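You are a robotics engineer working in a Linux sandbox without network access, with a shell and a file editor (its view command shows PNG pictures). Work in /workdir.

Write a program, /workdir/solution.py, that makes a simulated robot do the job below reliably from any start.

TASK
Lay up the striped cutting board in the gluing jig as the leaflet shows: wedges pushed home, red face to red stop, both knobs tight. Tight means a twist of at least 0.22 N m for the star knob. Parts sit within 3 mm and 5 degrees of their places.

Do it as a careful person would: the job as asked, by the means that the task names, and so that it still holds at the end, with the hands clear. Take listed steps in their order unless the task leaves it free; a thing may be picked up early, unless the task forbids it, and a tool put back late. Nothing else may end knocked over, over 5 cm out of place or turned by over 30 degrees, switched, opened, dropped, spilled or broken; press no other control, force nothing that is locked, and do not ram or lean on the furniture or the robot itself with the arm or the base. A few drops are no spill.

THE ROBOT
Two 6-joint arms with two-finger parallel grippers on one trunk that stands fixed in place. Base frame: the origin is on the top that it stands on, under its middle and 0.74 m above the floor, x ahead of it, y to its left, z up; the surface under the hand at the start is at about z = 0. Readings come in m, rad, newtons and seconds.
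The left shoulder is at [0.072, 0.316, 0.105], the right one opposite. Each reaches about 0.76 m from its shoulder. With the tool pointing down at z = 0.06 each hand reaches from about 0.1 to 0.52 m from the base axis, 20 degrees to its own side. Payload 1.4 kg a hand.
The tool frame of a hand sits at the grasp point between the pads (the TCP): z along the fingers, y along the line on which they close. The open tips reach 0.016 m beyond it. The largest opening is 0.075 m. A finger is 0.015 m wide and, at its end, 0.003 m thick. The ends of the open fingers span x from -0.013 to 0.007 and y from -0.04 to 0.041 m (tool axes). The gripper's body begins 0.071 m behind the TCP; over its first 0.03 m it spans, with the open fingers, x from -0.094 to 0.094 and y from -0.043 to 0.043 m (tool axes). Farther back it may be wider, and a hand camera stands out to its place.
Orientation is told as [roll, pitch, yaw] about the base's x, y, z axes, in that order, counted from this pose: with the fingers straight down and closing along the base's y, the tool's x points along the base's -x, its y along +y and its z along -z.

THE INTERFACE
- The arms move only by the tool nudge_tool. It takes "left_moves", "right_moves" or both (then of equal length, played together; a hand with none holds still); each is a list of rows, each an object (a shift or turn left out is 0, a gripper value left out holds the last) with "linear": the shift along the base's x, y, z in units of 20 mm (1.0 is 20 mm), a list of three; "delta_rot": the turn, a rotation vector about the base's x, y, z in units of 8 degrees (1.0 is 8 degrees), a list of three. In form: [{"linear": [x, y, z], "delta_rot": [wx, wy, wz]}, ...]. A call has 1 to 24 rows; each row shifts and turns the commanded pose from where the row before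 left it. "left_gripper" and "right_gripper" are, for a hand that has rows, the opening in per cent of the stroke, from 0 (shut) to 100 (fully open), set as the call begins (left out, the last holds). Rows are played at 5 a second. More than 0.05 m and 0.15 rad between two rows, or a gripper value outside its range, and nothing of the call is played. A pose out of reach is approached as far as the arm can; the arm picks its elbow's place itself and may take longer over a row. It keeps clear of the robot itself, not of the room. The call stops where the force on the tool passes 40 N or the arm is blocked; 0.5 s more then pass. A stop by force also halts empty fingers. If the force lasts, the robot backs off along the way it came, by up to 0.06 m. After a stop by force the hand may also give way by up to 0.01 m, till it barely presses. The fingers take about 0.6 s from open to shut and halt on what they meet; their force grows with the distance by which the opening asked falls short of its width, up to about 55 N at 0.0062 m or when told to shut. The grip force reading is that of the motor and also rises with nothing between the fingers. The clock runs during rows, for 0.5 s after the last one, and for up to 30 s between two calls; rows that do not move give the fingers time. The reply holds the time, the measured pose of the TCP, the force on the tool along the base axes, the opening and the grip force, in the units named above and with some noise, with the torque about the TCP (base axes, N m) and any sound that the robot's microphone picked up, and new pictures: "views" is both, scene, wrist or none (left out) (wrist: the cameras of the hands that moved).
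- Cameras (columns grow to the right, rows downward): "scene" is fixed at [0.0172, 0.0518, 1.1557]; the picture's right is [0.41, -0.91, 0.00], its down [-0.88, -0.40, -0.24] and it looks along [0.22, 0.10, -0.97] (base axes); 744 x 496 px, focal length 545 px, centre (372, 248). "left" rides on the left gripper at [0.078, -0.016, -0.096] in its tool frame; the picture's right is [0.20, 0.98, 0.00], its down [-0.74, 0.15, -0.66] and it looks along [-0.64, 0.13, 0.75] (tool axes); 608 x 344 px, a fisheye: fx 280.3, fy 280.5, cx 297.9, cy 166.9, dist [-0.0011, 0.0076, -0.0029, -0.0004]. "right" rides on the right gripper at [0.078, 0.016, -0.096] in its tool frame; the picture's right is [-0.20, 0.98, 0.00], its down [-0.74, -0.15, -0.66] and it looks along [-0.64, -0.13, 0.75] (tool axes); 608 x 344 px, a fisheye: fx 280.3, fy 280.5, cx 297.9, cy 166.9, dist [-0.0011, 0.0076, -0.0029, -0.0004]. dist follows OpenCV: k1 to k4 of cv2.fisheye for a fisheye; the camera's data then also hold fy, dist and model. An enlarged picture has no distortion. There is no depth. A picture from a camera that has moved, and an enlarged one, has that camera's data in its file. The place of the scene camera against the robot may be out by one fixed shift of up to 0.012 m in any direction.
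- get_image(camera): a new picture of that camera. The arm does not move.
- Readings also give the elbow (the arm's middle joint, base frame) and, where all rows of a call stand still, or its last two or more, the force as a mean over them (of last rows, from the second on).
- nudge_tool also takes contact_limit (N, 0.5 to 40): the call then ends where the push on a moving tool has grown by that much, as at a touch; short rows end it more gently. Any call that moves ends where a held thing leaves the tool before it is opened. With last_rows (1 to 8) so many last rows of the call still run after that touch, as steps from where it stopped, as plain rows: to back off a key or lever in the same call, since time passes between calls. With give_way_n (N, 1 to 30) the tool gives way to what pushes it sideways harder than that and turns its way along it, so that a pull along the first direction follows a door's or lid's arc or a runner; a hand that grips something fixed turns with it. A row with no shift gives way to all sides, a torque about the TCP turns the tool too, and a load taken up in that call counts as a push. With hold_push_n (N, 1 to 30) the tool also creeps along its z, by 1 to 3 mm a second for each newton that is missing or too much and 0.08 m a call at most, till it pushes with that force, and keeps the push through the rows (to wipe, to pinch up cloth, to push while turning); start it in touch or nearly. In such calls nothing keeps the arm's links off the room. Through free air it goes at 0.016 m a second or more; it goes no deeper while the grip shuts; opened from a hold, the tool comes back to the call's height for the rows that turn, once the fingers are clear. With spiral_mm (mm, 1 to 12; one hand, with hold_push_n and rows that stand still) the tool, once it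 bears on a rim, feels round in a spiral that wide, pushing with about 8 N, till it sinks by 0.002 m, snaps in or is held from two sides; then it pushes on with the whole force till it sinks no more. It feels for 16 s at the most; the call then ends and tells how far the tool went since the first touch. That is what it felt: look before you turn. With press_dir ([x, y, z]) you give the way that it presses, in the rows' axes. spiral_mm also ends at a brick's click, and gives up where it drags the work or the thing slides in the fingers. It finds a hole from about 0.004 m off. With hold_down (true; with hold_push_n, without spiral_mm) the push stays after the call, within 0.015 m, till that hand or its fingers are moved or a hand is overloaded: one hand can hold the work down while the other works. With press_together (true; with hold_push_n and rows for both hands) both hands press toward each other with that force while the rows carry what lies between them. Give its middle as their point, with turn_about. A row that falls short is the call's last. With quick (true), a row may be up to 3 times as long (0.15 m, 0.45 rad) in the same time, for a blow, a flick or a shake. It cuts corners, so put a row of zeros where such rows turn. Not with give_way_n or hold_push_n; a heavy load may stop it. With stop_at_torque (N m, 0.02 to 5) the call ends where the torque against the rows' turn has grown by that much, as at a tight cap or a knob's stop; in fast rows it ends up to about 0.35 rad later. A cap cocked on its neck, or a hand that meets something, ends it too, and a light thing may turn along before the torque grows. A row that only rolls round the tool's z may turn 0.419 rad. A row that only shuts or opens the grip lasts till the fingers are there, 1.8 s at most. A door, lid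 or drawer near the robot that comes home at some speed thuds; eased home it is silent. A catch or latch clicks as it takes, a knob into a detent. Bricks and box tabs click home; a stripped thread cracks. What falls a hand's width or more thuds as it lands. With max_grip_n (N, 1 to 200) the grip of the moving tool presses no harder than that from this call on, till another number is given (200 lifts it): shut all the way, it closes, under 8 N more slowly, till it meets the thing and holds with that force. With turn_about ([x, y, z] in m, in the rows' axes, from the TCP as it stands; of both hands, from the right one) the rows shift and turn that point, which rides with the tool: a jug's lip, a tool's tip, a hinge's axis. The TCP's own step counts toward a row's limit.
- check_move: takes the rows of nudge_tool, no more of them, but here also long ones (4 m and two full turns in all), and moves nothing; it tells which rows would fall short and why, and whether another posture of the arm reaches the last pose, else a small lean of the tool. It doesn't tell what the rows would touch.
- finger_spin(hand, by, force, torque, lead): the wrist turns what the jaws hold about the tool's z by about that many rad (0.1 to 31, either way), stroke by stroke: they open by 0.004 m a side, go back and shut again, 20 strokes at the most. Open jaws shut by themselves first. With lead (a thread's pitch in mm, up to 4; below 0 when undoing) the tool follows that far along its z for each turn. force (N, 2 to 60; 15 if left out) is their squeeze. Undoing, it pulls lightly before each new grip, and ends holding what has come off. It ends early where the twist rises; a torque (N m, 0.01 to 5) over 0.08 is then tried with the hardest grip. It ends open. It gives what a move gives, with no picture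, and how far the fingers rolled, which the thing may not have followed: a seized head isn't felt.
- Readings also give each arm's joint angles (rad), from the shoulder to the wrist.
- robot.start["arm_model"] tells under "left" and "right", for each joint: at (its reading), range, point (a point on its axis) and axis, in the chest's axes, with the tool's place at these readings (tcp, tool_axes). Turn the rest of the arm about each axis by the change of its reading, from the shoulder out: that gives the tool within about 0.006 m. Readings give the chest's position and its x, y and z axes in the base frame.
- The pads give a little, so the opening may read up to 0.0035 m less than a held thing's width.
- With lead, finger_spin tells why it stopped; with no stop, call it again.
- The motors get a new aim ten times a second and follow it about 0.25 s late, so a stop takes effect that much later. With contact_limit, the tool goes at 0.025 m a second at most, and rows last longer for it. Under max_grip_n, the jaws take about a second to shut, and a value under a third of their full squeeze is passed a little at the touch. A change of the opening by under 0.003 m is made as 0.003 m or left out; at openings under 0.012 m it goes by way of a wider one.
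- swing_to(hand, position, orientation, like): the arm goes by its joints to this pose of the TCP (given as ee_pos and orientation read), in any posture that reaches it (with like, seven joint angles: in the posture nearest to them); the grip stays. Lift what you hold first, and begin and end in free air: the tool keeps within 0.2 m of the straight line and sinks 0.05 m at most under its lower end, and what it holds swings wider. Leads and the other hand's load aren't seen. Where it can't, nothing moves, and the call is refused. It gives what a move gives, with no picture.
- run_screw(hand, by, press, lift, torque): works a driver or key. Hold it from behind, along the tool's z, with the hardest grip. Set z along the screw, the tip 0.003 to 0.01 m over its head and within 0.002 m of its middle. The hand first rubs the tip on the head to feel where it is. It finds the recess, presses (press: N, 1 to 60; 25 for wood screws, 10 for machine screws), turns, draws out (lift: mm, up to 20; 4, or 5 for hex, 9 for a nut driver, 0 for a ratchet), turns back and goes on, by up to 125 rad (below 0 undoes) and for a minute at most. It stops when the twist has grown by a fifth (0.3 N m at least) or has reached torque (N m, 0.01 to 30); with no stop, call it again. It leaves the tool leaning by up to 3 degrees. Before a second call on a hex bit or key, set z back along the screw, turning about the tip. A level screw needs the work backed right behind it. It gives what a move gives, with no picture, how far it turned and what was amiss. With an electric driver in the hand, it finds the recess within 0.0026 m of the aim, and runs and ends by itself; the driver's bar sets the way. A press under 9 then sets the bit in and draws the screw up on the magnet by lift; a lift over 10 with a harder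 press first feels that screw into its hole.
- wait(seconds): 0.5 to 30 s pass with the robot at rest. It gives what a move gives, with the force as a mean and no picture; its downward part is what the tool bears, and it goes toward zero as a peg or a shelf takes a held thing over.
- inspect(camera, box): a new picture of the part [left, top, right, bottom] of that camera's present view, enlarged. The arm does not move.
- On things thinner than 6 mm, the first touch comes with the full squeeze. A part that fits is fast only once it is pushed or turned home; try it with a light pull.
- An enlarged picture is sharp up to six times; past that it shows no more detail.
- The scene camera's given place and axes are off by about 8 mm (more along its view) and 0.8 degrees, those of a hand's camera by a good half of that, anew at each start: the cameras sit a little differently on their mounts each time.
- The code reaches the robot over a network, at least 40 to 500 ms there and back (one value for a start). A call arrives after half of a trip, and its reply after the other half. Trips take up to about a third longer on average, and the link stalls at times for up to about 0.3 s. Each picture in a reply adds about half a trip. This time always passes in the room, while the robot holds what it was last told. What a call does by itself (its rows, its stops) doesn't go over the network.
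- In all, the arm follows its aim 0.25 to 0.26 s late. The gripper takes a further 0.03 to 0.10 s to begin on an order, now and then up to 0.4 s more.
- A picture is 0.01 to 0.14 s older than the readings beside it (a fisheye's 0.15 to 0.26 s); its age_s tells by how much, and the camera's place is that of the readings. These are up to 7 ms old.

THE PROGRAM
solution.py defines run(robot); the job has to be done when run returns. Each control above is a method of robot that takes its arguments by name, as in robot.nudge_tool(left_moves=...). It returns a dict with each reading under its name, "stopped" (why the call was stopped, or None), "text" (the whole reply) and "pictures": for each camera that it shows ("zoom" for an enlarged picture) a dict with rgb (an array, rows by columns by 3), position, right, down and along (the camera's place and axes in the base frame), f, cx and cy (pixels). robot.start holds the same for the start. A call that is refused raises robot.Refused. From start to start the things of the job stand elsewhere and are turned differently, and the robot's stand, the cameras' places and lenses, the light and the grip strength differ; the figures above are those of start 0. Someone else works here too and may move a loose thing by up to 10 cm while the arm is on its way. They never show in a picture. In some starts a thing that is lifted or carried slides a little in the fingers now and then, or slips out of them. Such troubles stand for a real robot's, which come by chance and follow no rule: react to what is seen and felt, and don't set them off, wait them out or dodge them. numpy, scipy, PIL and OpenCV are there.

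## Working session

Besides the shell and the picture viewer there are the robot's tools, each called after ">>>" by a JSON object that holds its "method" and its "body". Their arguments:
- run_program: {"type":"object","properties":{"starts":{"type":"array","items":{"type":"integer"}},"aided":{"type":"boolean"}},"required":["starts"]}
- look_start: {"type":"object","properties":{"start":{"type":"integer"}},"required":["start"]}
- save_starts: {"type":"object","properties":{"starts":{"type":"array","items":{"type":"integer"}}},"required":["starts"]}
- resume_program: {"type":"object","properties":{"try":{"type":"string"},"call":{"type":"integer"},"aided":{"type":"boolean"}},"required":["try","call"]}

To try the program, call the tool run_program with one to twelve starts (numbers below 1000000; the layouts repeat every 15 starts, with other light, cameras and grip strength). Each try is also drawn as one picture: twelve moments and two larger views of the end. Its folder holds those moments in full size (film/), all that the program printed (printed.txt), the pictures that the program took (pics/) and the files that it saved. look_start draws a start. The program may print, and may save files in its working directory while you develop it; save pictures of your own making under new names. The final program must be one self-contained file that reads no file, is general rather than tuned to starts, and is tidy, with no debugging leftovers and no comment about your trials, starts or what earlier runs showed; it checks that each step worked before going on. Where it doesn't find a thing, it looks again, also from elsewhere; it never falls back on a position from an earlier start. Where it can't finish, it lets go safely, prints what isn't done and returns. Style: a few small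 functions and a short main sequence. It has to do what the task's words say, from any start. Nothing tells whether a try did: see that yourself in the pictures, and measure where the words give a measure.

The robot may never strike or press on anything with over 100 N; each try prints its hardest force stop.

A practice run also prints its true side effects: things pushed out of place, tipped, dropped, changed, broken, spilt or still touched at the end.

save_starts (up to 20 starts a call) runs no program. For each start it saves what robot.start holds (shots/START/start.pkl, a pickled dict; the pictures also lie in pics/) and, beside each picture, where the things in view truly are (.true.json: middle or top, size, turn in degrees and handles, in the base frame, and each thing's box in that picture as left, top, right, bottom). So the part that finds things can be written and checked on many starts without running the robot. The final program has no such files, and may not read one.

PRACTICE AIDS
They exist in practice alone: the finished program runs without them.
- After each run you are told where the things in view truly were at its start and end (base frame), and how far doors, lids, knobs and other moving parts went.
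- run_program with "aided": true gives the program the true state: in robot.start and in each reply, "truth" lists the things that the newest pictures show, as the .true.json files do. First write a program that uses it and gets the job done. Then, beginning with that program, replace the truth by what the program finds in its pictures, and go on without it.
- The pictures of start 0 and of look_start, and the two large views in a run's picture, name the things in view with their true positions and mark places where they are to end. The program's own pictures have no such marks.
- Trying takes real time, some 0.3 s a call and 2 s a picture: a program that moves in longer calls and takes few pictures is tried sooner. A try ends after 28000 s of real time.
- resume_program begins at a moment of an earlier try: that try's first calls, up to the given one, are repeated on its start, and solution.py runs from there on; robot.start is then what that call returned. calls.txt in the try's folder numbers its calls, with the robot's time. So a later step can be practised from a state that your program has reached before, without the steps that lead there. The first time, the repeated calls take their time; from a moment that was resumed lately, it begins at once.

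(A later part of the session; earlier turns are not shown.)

```bash
cd /workdir; ls; ls dev src; wc -l src/*; cat src/c1*
```

```text
__pycache__
dev
pics
runs
shots
solution.py
src
start0
dev:
bundle.py
campose.pkl
campose.py
campose2.py
camtruth.py
camtruth0.pkl
camtruth1.pkl
col.pkl
colstats.py
e1.py
e2.py
e3.py
e4.py
e5.py
errmodel.py
errmodel2.py
exp_base.py
fingfit.py
fingfit2.py
fr.py
h.py
hall.sh
hs.py
ht.py
j1.py
jigfit.py
kin.py
lag.py
lay.py
leaf.py
lg.sh
m1.png
m2.png
m3.png
mall.sh
mk.sh
mock.py
mock2.py
mockx.py
mon.txt
mont.py
notes0.pkl
notes12.pkl
notes14.pkl
notes8.pkl
notes9.pkl
o1
o2
off.py
old
scale.py
scale2.py
sn.py
st.py
stiff.py
sum.sh
sv.py
t1.py
t10.py
t11.py
t12.py
t2.py
t3.py
t4.py
t5.py
t6.py
t7.py
t8.py
t9.py
truth.py
vis0.py
vt.py
wb.py
x1.py
x2.py
x3.py

src:
c1.py
c2.py
c3.py
c4.py
c5.py
  214 src/c1.py
  433 src/c2.py
  160 src/c3.py
  181 src/c4.py
  570 src/c5.py
 1558 total
"""Lay up the striped cutting board in its gluing jig.

Lengths are in mm, angles in rad, and a pose is a 4 x 4 matrix.  The hand cameras find every thing by its
colours and edges.  One Kalman filter holds both where the things are and how far each arm's readings are
off, so every picture also makes the arms more exact.
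"""
import collections
import contextlib
import copy
import functools
import itertools

import cv2
import numpy as np
from scipy.linalg import block_diag
from scipy.ndimage import gaussian_filter
from scipy.spatial import ConvexHull
from scipy.spatial.distance import cdist
from scipy.spatial.transform import Rotation

inv, norm, DEG = np.linalg.inv, np.linalg.norm, np.pi / 180
RANDOM = np.random.default_rng(0)


class Trouble(Exception):
    """A step did not work."""


# ---------------------------------------------------------------- geometry

def pose(x=0, y=0, z=0, rx=0, ry=0, rz=0):
    T = np.eye(4)
    T[:3, :3], T[:3, 3] = cv2.Rodrigues(np.array([rx, ry, rz], float))[0], (x, y, z)
    return T


def poses(rows):
    T = np.tile(np.eye(4), (len(rows), 1, 1))
    T[:, :3, :3], T[:, :3, 3] = Rotation.from_rotvec(rows[:, 3:]).as_matrix(), rows[:, :3]
    return T


def twist(T):
    """The six numbers that pose() turns into T."""
    return np.concatenate([T[:3, 3], cv2.Rodrigues(T[:3, :3])[0][:, 0]])


def apply(T, points):
    return points @ T[:3, :3].T + T[:3, 3]


def between(A, B, share):
    T = A @ pose(0, 0, 0, *share * twist(inv(A) @ B)[3:])
    T[:3, 3] += share * (B - A)[:3, 3]
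    return T


def apart(A, B):
    """The distance and the angle between two poses."""
    step = twist(inv(A) @ B)
    return np.array([norm(step[:3]), norm(step[3:])])


def unit(v):
    return v / np.maximum(norm(v, axis=-1, keepdims=True), 1e-9)


def box(xs, ys, zs):
    return list(itertools.product(xs, ys, zs))


def drum(x, y, radius, zs, sides=16):
    return [(x + radius * np.cos(a), y + radius * np.sin(a), z) for a in np.arange(sides) * 2 * np.pi / sides for z in zs]


class Shape:
    """A union of convex solids, each given as (colour, corners); later solids paint over earlier ones."""

    def __init__(self, *solids):
        self.hulls = [ConvexHull(np.array(corners, float)) for _, corners in solids]
        self.colours = np.array([colour for colour, _ in solids])
        faces = [np.unique(hull.equations.round(6), axis=0) for hull in self.hulls]
        self.planes, self.firsts = np.concatenate(faces), np.cumsum([0] + [len(f) for f in faces[:-1]])
        self.corners = np.concatenate([hull.points for hull in self.hulls])
        self.low, self.high = self.corners.min(0), self.corners.max(0)
        self.middle, self.size = (self.low + self.high) / 2, norm(self.high - self.low)
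        self.long = self.high[0] > 5 * self.high[1]
        self.mark = 'brass' if 'brass' in self.colours else self.colours[0]

    def distances(self, points):
        """How far each point lies at least outside each solid."""
        return np.maximum.reduceat(points @ self.planes[:, :3].T + self.planes[:, 3], self.firsts, axis=1)

    def hides(self, eye, points, margin=.3):
        slope = (points - eye) @ self.planes[:, :3].T
        t = -(self.planes[:, :3] @ eye + self.planes[:, 3] + margin) / np.where(abs(slope) < 1e-9, 1e-9, slope)
        enter = np.maximum.reduceat(np.where(slope < 0, t, 0), self.firsts, axis=1)
        leave = np.minimum.reduceat(np.where(slope >= 0, t, 1), self.firsts, axis=1)
        return (enter.clip(0) < leave.clip(None, 1)).any(1)

    def edges(self):
        """Points along the edges: place, direction, both faces' normals, solid, edge number, count on that edge."""
        rows = []
        for solid, hull in enumerate(self.hulls):
            for i, k in itertools.product(range(len(hull.simplices)), range(3)):
                j = hull.neighbors[i, k]
                n1, n2 = hull.equations[[i, j], :3]
                if j > i and n1 @ n2 < .9999:
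                    a, b = hull.points[np.delete(hull.simplices[i], k)]
                    steps, number = int(norm(b - a) / 1.5) + 1, len(rows)
                    rows += [(a + (b - a) * (s + .5) / steps, unit(b - a), n1, n2, solid, number, s - steps // 2)
                             for s in range(steps)]
        columns = [np.array(column) for column in zip(*rows)]
        depth, solid = self.distances(columns[0]), columns[4]
        twin = (self.colours == self.colours[solid, None]) & (np.arange(len(self.hulls)) != solid[:, None])
        keep = ~(depth < np.where(twin, .05, -.05)).any(1) & (self.colours[solid] != 'unseen')
        return [column[keep] for column in columns]

    def skin(self):
        """Points strewn over the bare surface: place, normal, colour."""
        rows = []
        for solid, hull in enumerate(self.hulls):
            a, b, c = hull.points[hull.simplices].transpose(1, 0, 2)
            area = norm(np.cross(b - a, c - a), axis=1)
            face = RANDOM.choice(len(area), int(np.clip(hull.area / 60, 100, 2000)), p=area / area.sum())
            places = (RANDOM.dirichlet([1, 1, 1], len(face))[..., None] * hull.points[hull.simplices[face]]).sum(1)
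            depth = self.distances(places)
            keep = (depth[:, :solid] > -.01).all(1) & (depth[:, solid + 1:] > .01).all(1)
            rows += [(p, n, self.colours[solid]) for p, n in zip(places[keep], hull.equations[face[keep], :3])]
        return [np.array(column) for column in zip(*rows)]

    def feelers(self):
        """Points that stand for the whole shape in a test for room."""
        if self.size > 1000:
            return self.corners
        return np.concatenate([self.corners, self.edges[0][self.edges[6] % 8 == 0], self.skin[0][::8]])


def clearance(movers, obstacles, least=25):
    """The least distance between two lists of (shape, pose), counted up to least."""
    for (a, A), (b, B) in itertools.product(movers, obstacles):
        if norm(apply(A, a.middle) - apply(B, b.middle)) < (a.size + b.size) / 2 + least:
            for one, other, T in ((a, b, inv(B) @ A), (b, a, inv(A) @ B)):
                points = apply(T, one.feelers)
                near = points[((points > other.low - least) & (points < other.high + least)).all(1)]
                least = min(least, other.distances(near).min()) if len(near) else least
    return least


# ---------------------------------------------------------------- the things
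# A part's frame lies under its middle, and the fingers close along its y.  The jig's frame lies on the bench
# under the middle of the fence's inner face, with x toward the fence.

STRIPS = {'cherry': 28, 'maple': 18, 'walnut': 30, 'padauk': 14}
LAY_UP = ['cherry', 'maple', 'walnut', 'padauk', 'maple', 'cherry']
PLATE, STRIP_TOP, CAUL_TOP, STUD_TOP = 18, 48, 73, 100
RAIL_Y, STOP_Y, STUD_X, HOLE_X = 120.7, 78, (14.7, -188.3), 101.5

SHAPES = {wood: Shape((wood, box((-120, 120), (-w / 2, w / 2), (0, 30)))) for wood, w in STRIPS.items()}
SHAPES['caul'] = Shape(('oak', box((-119.5, 119.5), (-16.15, 16.15), (0, 25))),
                       *[('hole', drum(x, 0, 5.2, (-.1, 25.1))) for x in (-HOLE_X, HOLE_X)])
SHAPES['wedge'] = Shape(('beech', box((-10.9, 19), (-15, 15), (0,)) + box((-19, 19), (-15, 15), (64.8,))),
                        ('red', box((-11, -10), (-14.9, 14.9), (0,)) + box((-19.1, -11), (-14.9, 14.9), (64.9,))))
LOBE = np.array([(0, 0, 13.6), (0, 0, 24.2)] + [(r * s * np.cos(a * DEG), side * r * s * np.sin(a * DEG), z) for side in (1, -1)
                                              for a, r in ((4, 20), (11, 19.1), (30, 16.9)) for s, z in ((1, 13.6), (1, 22.2), (.85, 24.2))])
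SHAPES['knob'] = Shape(('black', drum(0, 0, 10.1, (-.2, 13.7))), *[('black', apply(pose(rz=k * np.pi / 3), LOBE)) for k in range(6)],
                       ('brass', drum(0, 0, 6.9, (20, 24.3))), ('bore', drum(0, 0, 4, (-.4, 24.4))))
SHAPES['jig'] = Shape(
    ('white', box((-208, 29.7), (-140, 140), (1, PLATE))), ('pine', box((0, 29.7), (-140, 140), (PLATE, 46.4))),
    ('pine', box((-203.8, -174), (-15.5, 15.5), (PLATE, 46.2))),
    *[('pine', box((-125.6, 0), (s * RAIL_Y, s * 139.8), (PLATE, 28))) for s in (1, -1)],
    *[('red', box((-206, -164.6), (y - 22, y + 22), (PLATE,)) + box((-206, -169.1), (y - 22, y + 22), (54.5,)))
      for y in (STOP_Y, -STOP_Y)],
    *[('steel', drum(x, 0, 4, (46, STUD_TOP - 1), 12) + drum(x, 0, 3, (STUD_TOP,), 12)) for x in STUD_X])
SHAPES['leaflet'] = Shape(('white', box((-96, -94), (-210, 210), (0,)) + box((46, 48), (-210, 210), (266,))),
                          ('unseen', box((-93, 96), (-200, 200), (0,)) + box((39,), (-200, 200), (245,))))
SHAPES['tub'] = Shape(('white', drum(0, 0, 52, (0, 84))), ('orange', drum(0, 0, 59, (84, 93))),
                      ('white', drum(0, 0, 43, (92, 93.1))))
BENCH = Shape(('grey', box((-1500, 1500), (-1500, 1500), (-300, 0))))
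WALL = Shape(('white', box((280, 400), (-1500, 1500), (0, 900))))
MAST = Shape(('black', drum(0, 0, 47, (0, 95))), ('black', drum(0, 0, 25, (95,)) + drum(-130, 0, 60, (600,))))

FINGER = [(13.7, 7, -5.25, -.45, 2), (-14.4, 8.15, -30.4, .57, 6.3), (-50, 9.2, -59.9, 2.5, 20.6), (-56.5, 6.15, -75.4, 2.9, 24.2)]
TIP = 15


@functools.cache
def fingers(gap):
    """Both fingers in the tool's frame; a row of FINGER is a section: z, front x, back x, inner y, outer y."""
    cuts = [[box(row[1:3], (s * (gap / 2 + row[3]), s * (gap / 2 + row[4])), row[:1]) for row in FINGER] for s in (1, -1)]
    return Shape(*[('black', a + b) for side in cuts for a, b in zip(side, side[1:])])


@functools.cache
def palm(gap):
    return Shape(*[('black', box((-92, 7), (s * (gap / 2 + 2), s * (gap / 2 + 25)), (-70, -56))) for s in (1, -1)],
                 ('black', box((-92, 7), (-46, 46), (-84, -62))), ('black', drum(-44, 0, 28, (-200, -80), 8)))


@functools.cache
def camera_mount(sign):
    return Shape(('black', box((74, 102), (-18 * sign - 14, -18 * sign + 14), (-122, -94)) + box((-20,), (-15, 15), (-170, -130))))


def hand(gap, sign):
    return [fingers(round(gap)), palm(round(gap)), camera_mount(sign)]


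LIMBS = [Shape(('white', corners)) for corners in (
    drum(0, 0, 45, (-105, 30), 8), drum(0, 0, 42, (-30, 295), 8),
    box((-30, 275), (-38, 38), (25, 95)) + box((-30, 30), (-38, 38), (-30,)), box((-35, 35), (-40, 40), (-105, 30)))]
```

```bash
cd /workdir; cat src/c4*
```

```text
# ---------------------------------------------------------------- moving

def lookout(heading, turn):
    """A high posture in which the hand's camera looks straight down."""
    return np.array([heading, -.1, -.1, -.1, .7 * turn, -1.9 * turn])


class Arm(Linkage):
    """An arm that goes to true poses, leading its joints by as much as friction holds them back."""
    STIFFNESS = np.array([80, 80, 80, 20, 10, 10]) * 1000

    def __init__(self, robot, room, side):
        super().__init__(room.filter, side)
        self.robot, self.room, self.held = robot, room, None
        self.read(robot.start)
        self.aim = self.goal = self.parked = self.q

    @property
    def other(self):
        return self.room.arms[self.side == 'left']

    def read(self, reply):
        self.reply, j, s = reply, reply[f'{self.side}_joint angles'], self.sign
        self.q = np.array([-s * j[0], j[1], j[3] - np.pi / 2, j[4] - np.pi / 2, s * (j[5] - np.pi / 2), s * j[6]])
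        self.gap, self.moment = reply[f'{self.side}_finger_gap'] * 1000, reply[f'{self.side}_moment'][2]
        return reply

    def nudge(self, rows, **options):
        try:
            return self.read(self.robot.nudge_tool(**{f'{self.side}_moves': rows}, **options))
        except self.robot.Refused as refusal:
            raise Trouble(f'a move was refused: {refusal}') from refusal

    def grip(self, gap):
        self.nudge([{}] * 5, **{f'{self.side}_gripper': float(np.clip(gap / .75, 0, 100))})

    def look(self):
        return Picture(self, self.nudge([{}], views='wrist')['pictures'][self.side])

    def relax(self):
        """Command the pose in which the arm is: it stops pressing, and its command is known exactly again."""
        self.goal, reading = self.q, lambda name: self.reply[f'{self.side}_{name}']
        try:
            self.read(self.robot.swing_to(hand=self.side, position=reading('ee_pos'), orientation=reading('orientation'),
                                          like=reading('joint angles')))
            self.aim = self.goal
        except self.robot.Refused:
            self.command([self.goal], 30)

    def command(self, aims, step):
        """Lead the command through these joint positions, in rows of at most step."""
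        way = [chain(self.base, self.aim)[-1]]
        for aim in aims:
            count = int(max(*apart(way[-1], chain(self.base, aim)[-1]) / (step, .13), *abs(aim - self.aim) / .11)) + 1
            way += [chain(self.base, q)[-1] for q in np.linspace(self.aim, aim, count + 1)[1:]]
            self.aim = aim
        rows = [{'linear': list((B - A)[:3, 3] / 20), 'delta_rot': list(twist(B @ inv(A))[3:] / (8 * DEG))}
                for A, B in zip(way, way[1:])] + [{}] * 2
        for first in range(0, len(rows), 24):
            stopped = self.nudge(rows[first:first + 24])['stopped']
            if stopped or self.dropped():
                self.aim = self.goal = self.q
                raise Trouble(f'the {self.held.kind} has slipped out' if self.dropped() else f'the {self.side} arm {stopped}')

    def dropped(self):
        return self.held and self.gap < 8

    def lag(self, q, way):
        """How far friction, which grows with the reach, and the load keep the joints from their command."""
        frames = chain(pose(), q)
        reach = norm((frames[4] + .6 * frames[2])[:2, 3]) / 500
        lag = (way * (.2, .15 + 1.1 * reach, .8, .57, .65, .6) - (0, .15, .12, 0, 0, 0)) * DEG
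        if self.held:
            middle, weight = apply(frames[-1] @ self.held.local, self.held.shape.middle), 6.4e-6 * self.held.shape.hulls[0].volume
            lag += [np.cross(middle - T[:3, 3], (0, 0, weight)) @ T[:3, axis] for T, (axis, _) in zip(frames, LINKS)] / self.STIFFNESS
        return lag

    def lead(self, path, step):
        """Bring the joints along this path."""
        aims, ahead = [], self.aim - self.goal
        for q in path:
            change, self.goal = q - self.goal, q
            short = self.lag(q, np.sign(change)) - ahead
            ahead = ahead + short * (1 - np.exp(-abs(change) / np.where(short * change > 0, .2 * DEG, 2 * DEG)))
            aims.append(np.clip(q + ahead, LOWEST, HIGHEST))
        self.command(aims, step)

    def move(self, *targets, step=8):
        """Go straight to each of these poses in turn."""
        path = []
        for A, B in zip([self.tool(self.goal), *targets], targets):
            count = int(max(apart(A, B) / (step, step / 300))) + 1
            path += [self.solve(between(A, B, (k + 1) / count), -.05) for k in range(count)]
        if any(q is None for q in path):
            raise Trouble(f'a move is out of reach for the {self.side} arm')
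        self.lead(path, 30)

    def settle(self, T, shifts, turns=(1, 1, 1), at=np.eye(4), tries=12):
        """Go to a pose in free air, and correct it until the frame at, which rides with the tool, misses its place
        by no more than these shifts (mm) and turns (degrees)."""
        tolerance = np.r_[shifts, np.multiply(turns, DEG)]
        if apart(self.tool(self.goal), T) @ (1, 100) > .1:
            self.move(T)
        for attempt in range(tries):
            miss = twist(inv(self.tool() @ at) @ T @ at)
            better = self.solve(self.tool() @ at @ pose(*miss * (abs(miss) > tolerance / 2)) @ inv(at), -.1)
            if better is None or (abs(miss) < tolerance * max(1, attempt / 5)).all():
                break
            self.command([self.aim + (better - self.q).clip(-DEG, DEG)], 30)

    def body(self, q, gap=None):
        """The arm's limbs, then its hand, as (shape, pose)."""
        frames = self.frames(q)
        return list(zip(LIMBS, frames)) + [(shape, frames[-1]) for shape in hand(self.gap if gap is None else gap, self.sign)]

    def obstacles(self, but=()):
        things = [thing for thing in self.room.things + self.room.fixtures() if thing not in (self.held, *but)]
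        return [(thing.shape, thing.T) for thing in things] + self.other.body(self.other.parked)

    def leeway(self, q, obstacles, gap=None, load=(), least=25):
        """How far the arm, with the (shape, pose in the tool) that it carries, is from touching anything."""
        body = self.body(q, gap)
        front = body[4:] + [(shape, body[-1][1] @ local) for shape, local in load]
        return clearance(front, body[:2], clearance(body[2:4] + front, obstacles, least))

    def route(self, goal):
        """Joint positions from here to the goal, past all that is known."""
        others = self.other.body(self.other.q) + [(BENCH, pose())]
        load = [(self.held.shape, self.held.local)] if self.held else []
        leeway = functools.partial(self.leeway, obstacles=self.obstacles() + others, load=load, least=18)
        ends = [(q, leeway(q)) for q in (self.goal, goal)]
        for attempt in range(600):
            spread, vias = min(attempt / 60, 1) * (1 + attempt / 500), []
            for share in (RANDOM.uniform(0, .4), RANDOM.uniform(.6, 1)):
                shift = spread * RANDOM.normal((0, -.2, -.05, 0, 0, 0), (.2, .2, .25, .2, .1, .5))
                shift[3] -= shift[1] + shift[2]
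                vias.append(np.clip(self.goal + share * (goal - self.goal) + shift, LOWEST + .05, HIGHEST - .05))
            path = [q for a, b in zip([self.goal, *vias], [*vias, goal])
                    for q in np.linspace(a, b, int(norm((b - a) * (1.5, 1.5, 1, .7, .6, .5)) / .08) + 2)[1:]]
            if all(leeway(q) > min(17, *[room - 1 + 40 * norm(q - end) for end, room in ends])
                   for q in RANDOM.permutation(path)):
                return [*vias, goal]
        raise Trouble(f'the {self.side} arm finds no free way')

    def travel(self, goal):
        """Go by a free way to a posture or a pose."""
        goal = goal if goal.ndim == 1 else self.solve(goal, 0)
        if goal is None:
            raise Trouble(f'a place is out of reach for the {self.side} arm')
        if norm(goal - self.goal) > .01:
            self.relax()
            self.lead(self.route(goal), 35)

    def above(self, T, height):
        """A pose this much higher than T, leaning outward and drawn back as far as the reach demands."""
        x, y = unit((T - self.base)[:2, 3])
        for back, lean in itertools.product(np.array([0, .3, -.3, .6, -.6, 1]) * height, np.arange(0, .6, .05)):
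            U = pose(*T[:3, 3] + (-x * back, -y * back, height), y * lean, -x * lean) @ pose(*-T[:3, 3]) @ T
            if self.solve(U, .04) is not None:
                return U
        return pose(z=height) @ T

    def rise(self, height):
        targets = [self.above(self.tool(self.goal), z) for z in (min(height, 35), height)]
        self.move(*[T for T in targets if self.solve(T, 0) is not None], step=10)

    def first_free(self, targets, obstacles, gap=None):
        """The number of the first of these poses that is within reach and leaves room."""
        for number, T in enumerate(targets):
            q = self.solve(T, .04)
            if q is not None and self.leeway(q, obstacles, gap) > 5:
                return number
        raise Trouble(f'there is no room for the {self.side} hand')

    def park(self):
        """Go to a high posture at the arm's own side."""
        postures = [lookout(self.sign * heading, self.sign) for heading in (.7, .3, 0, -.3, -.6)]
        self.parked = next((q for q in postures if self.leeway(q, self.obstacles(), least=80) > 60), postures[-1])
        self.travel(self.parked)
```

```bash
cd /workdir; sed -n 1,420p src/c5*
```

```text
# ---------------------------------------------------------------- finding

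LOOKOUTS = {'left': [lookout(*view) for view in ((.4, -1), (-.1, -1), (-.5, -1), (-.8, 1), (-.3, 1), (.2, 1), (.7, 1))],
            'right': [np.array([.5, .1, -.2, -.1, 1.05, -1.9])]
            + [lookout(*view) for view in ((.4, 1), (-.1, 1), (.9, -1), (.5, -1), (.2, -1))]}


def seat_camera(arm):
    """Learn from its view of the fingers how the camera sits on the hand."""
    picture, own = arm.look(), Thing(arm.filter, 'fingers', fingers(round(arm.gap, 1)))
    own.put(pose(), [.1] * 3 + [.001] * 3, arm)
    bare = copy.copy(picture)
    bare.mask_hand([palm(round(arm.gap))])
    bare.measure(own, least=.7)
    picture.mask_hand([own.shape, palm(round(arm.gap))])
    return picture


def far_looks(arm):
    """Pictures from those of the arm's lookouts that have room."""
    for q in LOOKOUTS[arm.side]:
        if arm.side == 'left' or arm.leeway(q, arm.obstacles(), least=60) > 50:
            arm.travel(q)
            yield seat_camera(arm)
    arm.park()


def close_looks(room, point):
    """Pictures of a place from three sides, taken by the nearer hand."""
    arm = min(room.arms, key=lambda arm: norm(point - arm.base[:3, 3]))
    x, y = point[:2] - arm.base[:2, 3]
    spot = pose(*arm.base[:2, 3], rz=np.arctan2(y, x)) @ pose(np.clip(np.hypot(x, y), 230, 470))
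    arm.other.park()
    for turn in RANDOM.normal((-1.1, 0, 1.1), .15):
        views = [arm.above(spot @ pose(rz=turn * share) @ pose(-back) @ DOWN, height)
                 for share in (1, .6, .3) for height in (145, 190) for back in (100, 50, 0)]
        arm.travel(views[arm.first_free(views, arm.obstacles())])
        yield arm.look()


def survey(room):
    """Look over the bench with both hands and find the things on it."""
    pictures = []
    for arm in room.arms:
        arm.rise(45)
    for arm in room.arms:
        for picture in far_looks(arm):
            pictures.append(picture)
            if room.all('jig'):
                room.follow(picture, room.jig)
            elif len(pictures) >= 4:
                room.discover(pictures, ['jig'])
        if not room.all('jig'):
            raise Trouble('the jig is not to be seen')
        room.discover(pictures, ['leaflet'])
    room.discover(pictures, WANTED)
    room.top = ConvexHull(np.concatenate([apply(thing.T, thing.shape.corners)[:, :2] for thing in room.things]
                                         + [[arm.base[:2, 3] for arm in room.arms]])).equations


def find(room, part):
    """Look for a part that is not where it was: close to the best guess, and failing that all over the bench."""
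    for attempt, least in enumerate((.68, .66, .64, .6)):
        if attempt == 2:
            room.right.park()
            room.hunt([*far_looks(room.left), *far_looks(room.right)], part, room.jig.middle, 650)
        pictures = list(close_looks(room, part.middle))
        for picture in pictures:
            room.refresh(picture, part)
        if room.hunt(pictures, part, part.middle, 250) > least:
            return
    raise Trouble(f'the {part.kind} is not to be seen')


# ---------------------------------------------------------------- taking and putting down

DROP = {'wedge': 32, 'caul': 58, 'knob': 32}
Hold = collections.namedtuple('Hold', 'cost reach seat width fits')
Plan = collections.namedtuple('Plan', 'cost arm hold gap tool way_in')


@functools.cache
def holds(kind):
    """The ways to hold a part, the best first.  The tool's pose on the part is reach at first, and seat once the
    pads have turned the part square to them; fits tells whether it can be fitted in that hold."""
    slants = list(itertools.product((0, 10, 20, 32, 45), (0, 11) if kind == 'knob' else (0, 11, 22, 32)))
    if kind == 'knob':
        spots = [(0, pose(z=24), 37.2, True), (3, pose(z=28), 37.2, False), (4, pose(z=26, rz=np.pi / 6), 40, False)]
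    elif kind == 'wedge':
        spots = [(2 * (k % 2) + (60 - z) / 8, pose(z=z, rz=k * np.pi / 2), 30 + 8 * (k % 2), k == 0 and z == 60)
                 for k in range(4) for z in (60, 45)]
    else:
        best, height, width, thickness = (-57, 23, 32, 25) if kind == 'caul' else (22, 27, STRIPS[kind], 30)
        on_side = pose(z=thickness / 2, rx=np.pi / 2) @ pose(z=18 - width / 4)
        spots = [(abs(x) / 5, pose(best + x, z=height), width, True) for x in (0, 10)]
        spots += [((x / 40) ** 2 + extra, pose(x) @ T, across, False) for x in (0, -25, 25, -50, 50, -75, 75, -95, 95)
                  for extra, T, across in ((0, pose(z=height), width), (5, on_side, thickness))]
    if not SHAPES[kind].long:
        slants += [(lean, 0) for lean in (52, 60, 70, 90, 112, 135, 142, 150, 180)]
    slants, found = sorted({(a * lean, b * roll) for lean, roll in slants for a in (1, -1) for b in (1, -1)}), []
    for (cost, T, width, fits), (lean, roll) in itertools.product(spots, slants):
        reach, seat = [T @ pose(z=-10, rx=r * DEG) @ pose(ry=lean * DEG) @ pose(z=10) @ DOWN for r in (roll, 0)]
        found.append(Hold(cost + abs(lean) / 8 + abs(roll) / 4, reach, seat, width, fits and abs(lean) <= (32 if kind == 'knob' else 10)))
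    return sorted(found, key=lambda hold: hold.cost)


def best_opening(arm, T, width, obstacles):
    """The leeway of the open hand at T, and the gap that gives it."""
    q = arm.solve(T, .05)
    if q is None or arm.solve(pose(z=30) @ T, .02) is None:
        return -1, 0
    obstacles = obstacles + [(BENCH, pose(z=-3))]
    return max((arm.leeway(q, obstacles, gap, least=10), gap) for gap in np.minimum(width + np.array([28, 18, 11, 6]), 75))


def fitting_place(arm, part, seat):
    """The way round in which a part that is held like this can be brought to its place in the jig, or None."""
    reach = lambda P, z: arm.solve(pose(z=z) @ arm.room.jig.T @ P @ seat, .08)
    options = [P for P in likenesses(part.kind, part.place) if P[2, 2] > .9 and arm.side == 'left'
               and reach(P, 0) is not None and reach(P, DROP.get(part.kind, 20)) is not None]
    return min(options, key=lambda P: abs(reach(P, 0)[5]), default=None)


def plan_grasp(arms, part, T, most=np.inf):
    """The best way to take a part that lies at T.  One that needs a second grasp before fitting costs over 25."""
    best, alike = Plan(most, *[None] * 5), likenesses(part.kind, T)
    for hold, arm in itertools.product(holds(part.kind), arms):
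        ways = [U for U in alike if (U @ hold.reach)[2, 2] < -.6] if hold.cost < best.cost else []
        direct = ways and hold.fits and fitting_place(arm, part, hold.seat) is not None
        cost = hold.cost + (0 if direct else 25 + (arm.side == 'right'))
        for U in ways if cost < best.cost else ():
            leeway, gap = best_opening(arm, U @ hold.reach, hold.width, arm.obstacles([part]) + [(part.shape, U)])
            total = cost + max(8 - leeway, 0) ** 2 / 2 + abs(arm.solve(U @ hold.reach)[5]) / 2 if leeway > 1 else np.inf
            if total < best.cost:
                across = (U @ hold.seat)[:3, 1]
                best = Plan(total, arm, hold, gap, U @ hold.reach, unit((0, 0, 1) - across * across[2]))
    return best


def upright(part):
    """The part's pose if it stands upright on the bench, else None."""
    T = max(likenesses(part.kind, part.T), key=lambda U: U[2, 2])
    return pose(*T[:2, 3], rz=np.arctan2(T[1, 0], T[0, 0])) if -8 < T[2, 3] < 4 and T[2, 2] > .994 else None


def still_there(room, picture, part):
    """Look whether a part lies as it did, or stands upright not far from there."""
    T, along = upright(part), 50 if part.shape.long else 3
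    part.put(*((part.T, (along, 3, 3, .03, .03, .03)) if T is None else (T, (along, 2.5, .3, .003, .003, .04))))
    return picture.measure(part, room.things, .65) or T is not None and room.seek([picture], part, part.middle, 130, .45)


def approach(room, part):
    """Bring an open hand close over the part, looking at it twice on the way; returns the plan for the grasp."""
    for _ in range(6):
        plan = plan_grasp(room.arms, part, part.T)
        arm = plan.arm
        if arm is None:
            raise Trouble(f'no hand can get at the {part.kind}')
        arm.other.park()
        arm.grip(75)
        arm.travel(arm.above(plan.tool, 90))
        for height in (90, 30):
            picture = arm.look()
            room.refresh(picture, part)
            if not still_there(room, picture, part):
                raise Trouble(f'the {part.kind} is gone')
            before, plan = plan, plan_grasp([arm], part, part.T)
            if plan.arm is None or (apart(plan.tool, before.tool) > (height / 3, .4)).any():
                break
            if height < 90:
                return plan
            arm.move(pose(*30 * plan.way_in) @ plan.tool)
        arm.rise(50)
    raise Trouble(f'the {part.kind} is not seen well')


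def check_hold(arm, along=8):
    """Look where the held part sits in the hand; it may have slid."""
    part, picture = arm.held, arm.look()
    for shift, turn, least in ((2, .03, .8), (7, .15, .55)):
        part.put(part.local, (along if part.shape.long else shift, .7, shift, .01, turn, .007), arm)
        if picture.measure(part, arm.room.things, least):
            return picture
    raise Trouble(f'the {part.kind} is not in the hand as it should be')


def pick(room, part):
    """Take the part and lift it; returns the arm that has it."""
    _, arm, hold, gap, T, way_in = approach(room, part)
    arm.grip(gap)
    arm.settle(pose(*24 * way_in) @ T, (2.5, 1.5, 2), at=pose(z=TIP))
    arm.move(T, step=6)
    if (arm.T - T)[2, 3] < 10:
        arm.settle(T, (5, 5, 3), (4, 4, 4), tries=2)
    if (arm.T - T)[2, 3] > 6:
        raise Trouble(f'a finger has landed on something at the {part.kind}')
    arm.grip(0)
    if not -4.5 < arm.gap - hold.width < 2.5:
        raise Trouble(f'the fingers have missed the {part.kind}')
    part.put(pose(*(inv(arm.T) @ T)[:3, 3] * (1, 0, 1)) @ inv(hold.seat), np.zeros(6), arm)
    arm.held = part
    arm.rise(80)
    if part.kind == 'cherry' and (arm.gap > 28.4) != (hold.width > 29):  # only the fingers can tell its two widths apart
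        part.put(part.local @ pose(z=15, rx=np.pi / 2) @ pose(z=-15), np.zeros(6), arm)
    check_hold(arm, 40)
    return arm


def release(arm, extra):
    """Open the fingers a little and draw them out."""
    part = arm.held
    part.put(part.T, (3, 3, 2, .02, .02, .03))
    arm.held = None
    arm.grip(arm.gap + extra)
    arm.relax()
    if abs(arm.T[2, 1]) > .5:
        arm.move(arm.T @ pose(z=-30), step=4)
    arm.rise(90)
    arm.grip(75)


def resting_pose(arm, seat):
    """A pose on the bench for the part that is held in this seat: upright, or as nearly so as the hand allows.
    A long part that is held on its side only needs to be rolled past its tipping point."""
    shape, axis = arm.held.shape, unit(np.cross(seat[:3, 2], (0, 0, -1)))
    on_side = shape.long and abs(seat[2, 1]) > .7
    for angle in np.arange(on_side * (np.arctan2(2 * shape.high[1], shape.high[2]) - 9 * DEG), np.pi, .02):
        T = pose(0, 0, 0, *angle * axis)
        T[2, 3] = -apply(T, shape.corners)[:, 2].min()
        if clearance([(piece, T @ seat) for piece in hand(arm.gap, arm.sign)], [(BENCH, pose())]) > (-4 if on_side else 3):
            return T @ seat @ arm.held.local


def free_spot(arm):
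    """A bare spot on the bench where the held part can be put down, if possible for the left hand to take and fit."""
    room, part, options = arm.room, arm.held, []
    seats = [inv(U) for U in likenesses(part.kind, part.local)]
    rests = [resting_pose(arm, seat) for seat in seats if seat[2, 2] < min(other[2, 2] for other in seats) + .5]
    obstacles = arm.obstacles() + [(LIMBS[0], arm.base)]
    for x, y, turn in RANDOM.uniform((110, -400, -np.pi), (500, 600, np.pi), (20000, 3)):
        spot = pose(x, y, rz=turn)
        T = spot @ rests[RANDOM.integers(len(rests))]
        if len(options) < 300 and (room.top @ (x, y, 1)).max() < -30 and arm.solve(T @ inv(part.local), .1) is not None:
            space = clearance([(part.shape, T)], obstacles, 45)
            options += [(space - norm((T - part.T)[:2, 3]) / 40, spot, T)] * int(space > 12)
    has_room = lambda q: q is not None and arm.leeway(q, arm.obstacles(), arm.gap + 10) > 7
    for most, (_, spot, T) in itertools.product((3, 20, 60), sorted(options, key=lambda option: -option[0])):
        tool = T @ inv(part.local)
        if (all(has_room(arm.solve(U)) for U in (tool, tool @ pose(z=-30), pose(z=28) @ tool)) and has_room(arm.solve(arm.above(tool, 80)))
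                and plan_grasp(room.arms, part, spot, most).arm):
            return T
    raise Trouble(f'there is no room to put down the {part.kind}')


def put_down(arm):
    """Put the held part on a free spot, pressing it lightly so that it does not fall."""
    part, spot = arm.held, free_spot(arm)
    arm.travel(arm.above(spot @ inv(part.local), 80))
    with contextlib.suppress(Trouble):
        arm.room.refresh(check_hold(arm))
    with contextlib.suppress(Trouble):
        arm.move(*[pose(z=z) @ spot @ inv(part.local) for z in (28, -5)], step=6)
    release(arm, 16 if abs(arm.T[2, 1]) < .5 else 6)


def fetch(room, part):
    """Get the part into the left hand, by way of the bench if need be; returns its place, the right way round."""
    for _ in range(4):
        arm = pick(room, part)
        seat = inv(part.local)
        place = fitting_place(arm, part, seat)
        if place is not None and any((apart(hold.seat, seat) < (11, .2)).all() for hold in holds(part.kind) if hold.fits):
            return place
        put_down(arm)
        if upright(part) is None:
            find(room, part)
    raise Trouble(f'the {part.kind} does not come into the right hold')


# ---------------------------------------------------------------- fitting

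def carrying(arm, P):
    """The tool's pose that puts the held part at P in the jig."""
    return arm.room.jig.T @ P @ inv(arm.held.local)


def look_at_work(arm):
    """Measure the held part and the jig in one picture."""
    if not check_hold(arm).measure(arm.room.jig, arm.room.things, .4):
        raise Trouble('the jig is not seen')


def hover(arm, P, height):
    """Bring the held part this high over P in the jig, and take a fresh look at both."""
    arm.travel(arm.above(carrying(arm, P), height + 45))
    arm.move(arm.above(carrying(arm, P), height))
    look_at_work(arm)


def bring(arm, P, shifts, turns=(1, 1, 1), point=0):
    """Settle the held part at P in the jig, with these tolerances for a point along its length."""
    arm.settle(carrying(arm, P), shifts, turns, arm.held.local @ pose(point))


def expect(arm, P, most):
    """Make sure that the held part has come down to P, rather than landed on something."""
    if (arm.T - carrying(arm, P))[2, 3] > most:
        raise Trouble(f'the {arm.held.kind} has caught on something')


def lies_near(room, part, shifts, turns):
    """Whether the part is believed to lie within these shifts (mm) and turns (degrees) of its place."""
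    misses = [twist(inv(room.jig.T @ part.place) @ U) for U in likenesses(part.kind, part.T)]
    return (np.abs(misses) < np.r_[shifts, np.multiply(turns, DEG)]).all(1).any()


def misplacement(picture, part, place, spread):
    """Measure how far a part lies from a place in the jig, along that place's axes."""
    room = picture.arm.room
    picture.measure(room.jig, room.things, .4)
    part.put(place, spread, room.jig)
    if not picture.measure(part, room.things):
        raise Trouble(f'the {part.kind} is not where it was put')
    return twist(inv(place) @ part.local)


def inspect(room, part, place, spread):
    """Look at a part in the jig from close by; returns how far it lies from this place."""
    arm = room.left
    turn = np.arctan2(*arm.T[1::-1, 0])
    views = [arm.above(pose(*part.middle, rz=turn + more) @ pose(-back) @ DOWN, 100)
             for back in ((80, 40, 0) if part.shape.long else (20, 0)) for more in (np.pi, 0, 2.5, -2.5)]
    arm.travel(views[arm.first_free(views, arm.obstacles())])
    return misplacement(arm.look(), part, place, spread)


def demand(part, miss, shift=2.8, turn=3):
    if norm(miss[:3]) > shift or norm(miss[3:]) > turn * DEG:
        raise Trouble(f'the {part.kind} lies {norm(miss[:3]):.1f} mm and {norm(miss[3:]) / DEG:.1f} degrees off its place')


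def lower_strip(room, strip):
    """Lower one end between the rails, slide it up to its rail, and lower the other end."""
    arm, place = room.left, pose(-10) @ fetch(room, strip)
    tilted = lambda inset, height, tilt: place @ pose(120 - inset, 0, height, ry=tilt * DEG) @ pose(-120)
    hover(arm, tilted(7, 12, 5), 21)
    bring(arm, tilted(7, 12, 5), (2, 2, 2), (1, 1, .7))
    arm.move(*[carrying(arm, tilted(*way)) for way in ((7, 1, 5), (-8, 1, 5), (-7, -1, -1), (-1, -3, 0))], step=3)
    release(arm, 7)
    demand(strip, inspect(room, strip, place, (3, 2.5, 2.5, .02, .025, .015)) * (0, 0, 1, 0, 1, 0), 2.8, 1.3)


def push_strip(room, strip):
    """Push a strip toward the fence with the side of the shut fingers, low enough not to tip it."""
    arm, width = room.left, STRIPS[strip.kind]
    start, end = apply(inv(room.jig.T), strip.middle)[0] - width / 2 - 8, strip.place[0, 3] - width / 2 + 7
    tips = [lambda x, y=y, lean=lean, turn=turn: room.jig.T @ pose(x, y * np.sign(turn), PLATE + 7, ry=-lean * DEG) @ pose(z=TIP, rz=turn) @ DOWN
            for y, lean in ((0, 10), (10, 10), (21, 10), (21, 6), (21, 2)) for turn in np.array([1, -1]) * np.sign(arm.q[5]) * np.pi / 2]
    tip = tips[arm.first_free([tip(start) for tip in tips], arm.obstacles([strip]), 0)]
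    arm.grip(0)
    arm.travel(arm.above(tip(start), 75))
    arm.settle(pose(z=30) @ tip(start), (2, 2, 1.5), at=pose(z=TIP))
    arm.move(tip(start), tip(end), step=4)
    arm.move(tip(end - 15))
    arm.rise(80)
    arm.grip(75)


def lay_strip(room, strip):
    if not lies_near(room, strip, (4, 30, 3), (6, 1.3, 5)):
        lower_strip(room, strip)
    for _ in range(3):
        push_strip(room, strip)
        miss = inspect(room, strip, strip.place, (1, 3, 2, .02, .02, .02))
        if abs(miss[1]) + 100 * abs(miss[5]) < 2.5:
            break
    demand(strip, miss)


JAMMED = (.4, 2, 3, .02, .005, .005)


def drive_wedge(room, wedge):
    """Slide a wedge down the slope of its stop, and push it in until it is as deep as the leaflet shows."""
    arm, place = room.left, fetch(room, wedge)
    at = lambda x, z: pose(x, 0, z) @ place
    hover(arm, at(1, 31), 10)
    bring(arm, at(1, 31), (1, 1, 2))
    arm.move(*[carrying(arm, at(*way)) for way in ((1, 21.5), (-4, 21), (-3, 14), (-.5, 7))], step=3)
    expect(arm, at(0, 7), 6)
    look_at_work(arm)
    bring(arm, at(-.5, 7), (3, .5, 4), (.7, 2, 2))
    goal = carrying(arm, at(0, -5))
    for _ in range(4):
        arm.move(goal, step=3)
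        arm.relax()
        held = wedge.local
        try:
            proud = misplacement(arm.look(), wedge, place, JAMMED)[2]
        finally:
            wedge.put(held, np.zeros(6), arm)
        if proud < 1:
            break
        goal = pose(z=-min(2.5 * proud, 6)) @ goal
    release(arm, 16)


def set_wedge(room, wedge):
    if not lies_near(room, wedge, (2.5, 2.5, 2.5), (3, 3, 3)):
        drive_wedge(room, wedge)
    demand(wedge, inspect(room, wedge, wedge.place, JAMMED), 3.2)


def thread_caul(room, caul):
    """Put the near hole over its stud, then swing the far hole over the other stud while lowering the caul."""
    arm, place = room.left, fetch(room, caul)
    over = lambda depth, tilt, swing=0: (place @ pose(-HOLE_X, 0, STUD_TOP - STRIP_TOP - depth, rz=swing * DEG)
```

```bash
cd /workdir; sed -n '420,$p' src/c5*
```

```text
    over = lambda depth, tilt, swing=0: (place @ pose(-HOLE_X, 0, STUD_TOP - STRIP_TOP - depth, rz=swing * DEG)
                                         @ pose(ry=-tilt * DEG) @ pose(HOLE_X))
    hover(arm, over(-7, 1.5), 6)
    bring(arm, over(-5, 1.5), (.7, .7, 2), (1, .7, .4), -HOLE_X)
    arm.move(*[carrying(arm, over(*way)) for way in ((3, 1.5), (6, 1.5, 1.5), (9, 1.5, -1.5), (12, 1, 1), (15, 0))], step=3)
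    expect(arm, over(15, 0), 7)
    for depth in (30, 53):
        arm.move(carrying(arm, over(depth, 0)), step=3)
        expect(arm, over(depth, 0), 8)
    release(arm, 16)


def lay_caul(room, caul):
    if not lies_near(room, caul, (3, 3, 2.5), (3, 1.5, 2)):
        thread_caul(room, caul)
    demand(caul, inspect(room, caul, caul.place, (1, 1, 3, .03, .02, .01)))


def onto_stud(room, knob):
    """Lower a knob over its stud, trying here and there for the bore, until it rests on the thread."""
    arm, place = room.left, fetch(room, knob)
    over = lambda height, radius=0, angle=0: pose(radius * np.cos(angle), radius * np.sin(angle), STUD_TOP - CAUL_TOP + height) @ place
    sunk = lambda: (arm.T - carrying(arm, over(0)))[2, 3] < -2.2
    hover(arm, over(7), 6)
    for attempt in range(8):
        aside = over(0, 1.5 * (attempt > 1), 2.4 * attempt)
        bring(arm, pose(z=4) @ aside, (.6, .6, 1.5), (1, 1, 5))
        arm.move(carrying(arm, pose(z=-5) @ aside), step=2)
        print('knob at', attempt, twist(inv(over(0)) @ inv(room.jig.T) @ knob.T))
        if not sunk():
            arm.move(*[carrying(arm, over(-6, 2.5, angle)) for angle in np.linspace(0, 4 * np.pi, 20)], step=2)
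            print('knob at circ', twist(inv(over(0)) @ inv(room.jig.T) @ knob.T))
        if sunk():
            break
        arm.move(carrying(arm, over(12)), step=4)
        look_at_work(arm)
    expect(arm, over(0), -2)
    arm.move(carrying(arm, over(-20)), step=3)
    expect(arm, over(-20), 6)
    arm.relax()
    arm.grip(54)
    arm.held = None
    knob.put(over(-20), (.3, .3, 3, .005, .005, .05), room.jig)


def turning_way(arm, knob, tool):
    """The hand's lean and the two ends of a stroke, in degrees, with which there is reach and room at a knob."""
    free = lambda T: arm.solve(T, .08) is not None and arm.leeway(arm.solve(T), arm.obstacles([knob]), 54) > 3
    for (first, last), lean in itertools.product(((60, -60), (60, 0), (0, -60)), (0, -10, 10, -20, -32)):
        if all(free(tool(lean, turn)) for turn in range(last, first + 1, 30)):
            return lean, first, last
    raise Trouble('there is no room to turn the knob')


def tighten(room, knob):
    """Turn a knob clockwise, stroke by stroke, until it has gone on some way against well over the twist asked."""
    arm, felt = room.left, [0]
    tool = lambda lean, turn: room.jig.T @ knob.place @ pose(z=14, rz=turn * DEG) @ pose(ry=lean * DEG) @ pose(z=10) @ DOWN
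    lean, first, last = turning_way(arm, knob, tool)
    print('way', (lean, first, last))
    if apart(arm.T, tool(lean, 0))[0] > 25:
        arm.grip(54)
        arm.travel(arm.above(tool(lean, first), 50))
    for _ in range(3300 // (first - last)):
        arm.move(tool(lean, first + 5), tool(lean, first), step=35)
        idle, turn = np.clip(arm.moment, .05, .25), first
        arm.settle(tool(lean, first), (5, 4, 4), (3, 3, 3))
        arm.grip(0)
        while turn > last and min(felt[-3:]) < .26:
            if not 33 < arm.gap < 40:
                raise Trouble('the fingers have missed the knob')
            turn = max(turn - (60 if felt[-1] < .1 else 10), last)
            arm.move(pose(z=-1) @ tool(lean, turn), step=35)
            felt.append(arm.moment - idle)
            print('   turn', turn, arm.moment, arm.gap, idle)
        arm.relax()
        arm.grip(54)
        if min(felt[-3:]) >= .26:
            return
    raise Trouble('the knob does not get tight')


def screw_on(room, knob):
    outward = -(inv(room.jig.T @ knob.place) @ room.left.base)[:2, 3]
    knob.place = knob.place @ pose(rz=np.arctan2(outward[1], outward[0]))
    if not lies_near(room, knob, (4, 4, 18), (12, 12, 31)):
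        onto_stud(room, knob)
    tighten(room, knob)
    room.left.rise(80)
    room.left.grip(75)
    demand(knob, inspect(room, knob, pose(z=-1.5) @ knob.place, (.3, .3, 3, .005, .005, .3)) * (0, 0, 1, 0, 0, 0), 3.5)


# ---------------------------------------------------------------- the job

def steps():
    """Each part's kind, its place in the jig and how it is fitted, in the leaflet's order."""
    widths = np.array([STRIPS[wood] for wood in LAY_UP])
    return ([(wood, pose(x, 0, PLATE, rz=np.pi / 2), lay_strip) for wood, x in zip(LAY_UP, widths / 2 - np.cumsum(widths))]
            + [('wedge', pose(-155, y, PLATE + 12), set_wedge) for y in (STOP_Y, -STOP_Y)]
            + [('caul', pose(np.mean(STUD_X), 0, STRIP_TOP), lay_caul)]
            + [('knob', pose(x, 0, CAUL_TOP), screw_on) for x in STUD_X[::-1]])


def let_go(arm):
    """Empty a hand and lift it clear, putting down what it holds."""
    arm.relax()
    if arm.dropped():
        arm.held.put(pose(*arm.held.middle[:2], rz=np.arctan2(*arm.held.T[1::-1, 0])), np.zeros(6))
        arm.held = None
    if not arm.held and arm.gap > 8:
        arm.grip(arm.gap + 8)
    if arm.T[2, 3] < 135:
        arm.rise(min(145 - arm.T[2, 3], 90))
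    if arm.held:
        put_down(arm)
    arm.grip(75)


def fit(room, kind, place, method):
    """Fit the part of this kind that is easiest to take; after a mishap, find it again and start over."""
    for part in room.loose(kind):
        part.place = place
    part = min(room.loose(kind), key=lambda part: plan_grasp(room.arms, part, part.T).cost)
    for attempt in range(8):
        try:
            if attempt:
                for arm in room.arms:
                    let_go(arm)
                find(room, part)
            method(room, part)
            return room.fitted.append(part)
        except Trouble as trouble:
            print(f'Trying again: {trouble}.')
    raise Trouble(f'the {kind} does not get into its place')


def run(robot):
    room = Room(robot)
    try:
        survey(room)
        for step in steps():
            fit(room, *step)
    except Trouble as trouble:
        print(f'Giving up: {trouble}. Not fitted:', ', '.join(step[0] for step in steps()[len(room.fitted):]))
        for arm in room.arms:
            with contextlib.suppress(Trouble):
                let_go(arm)
    for arm in room.arms:
        with contextlib.suppress(Trouble):
            arm.park()
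```

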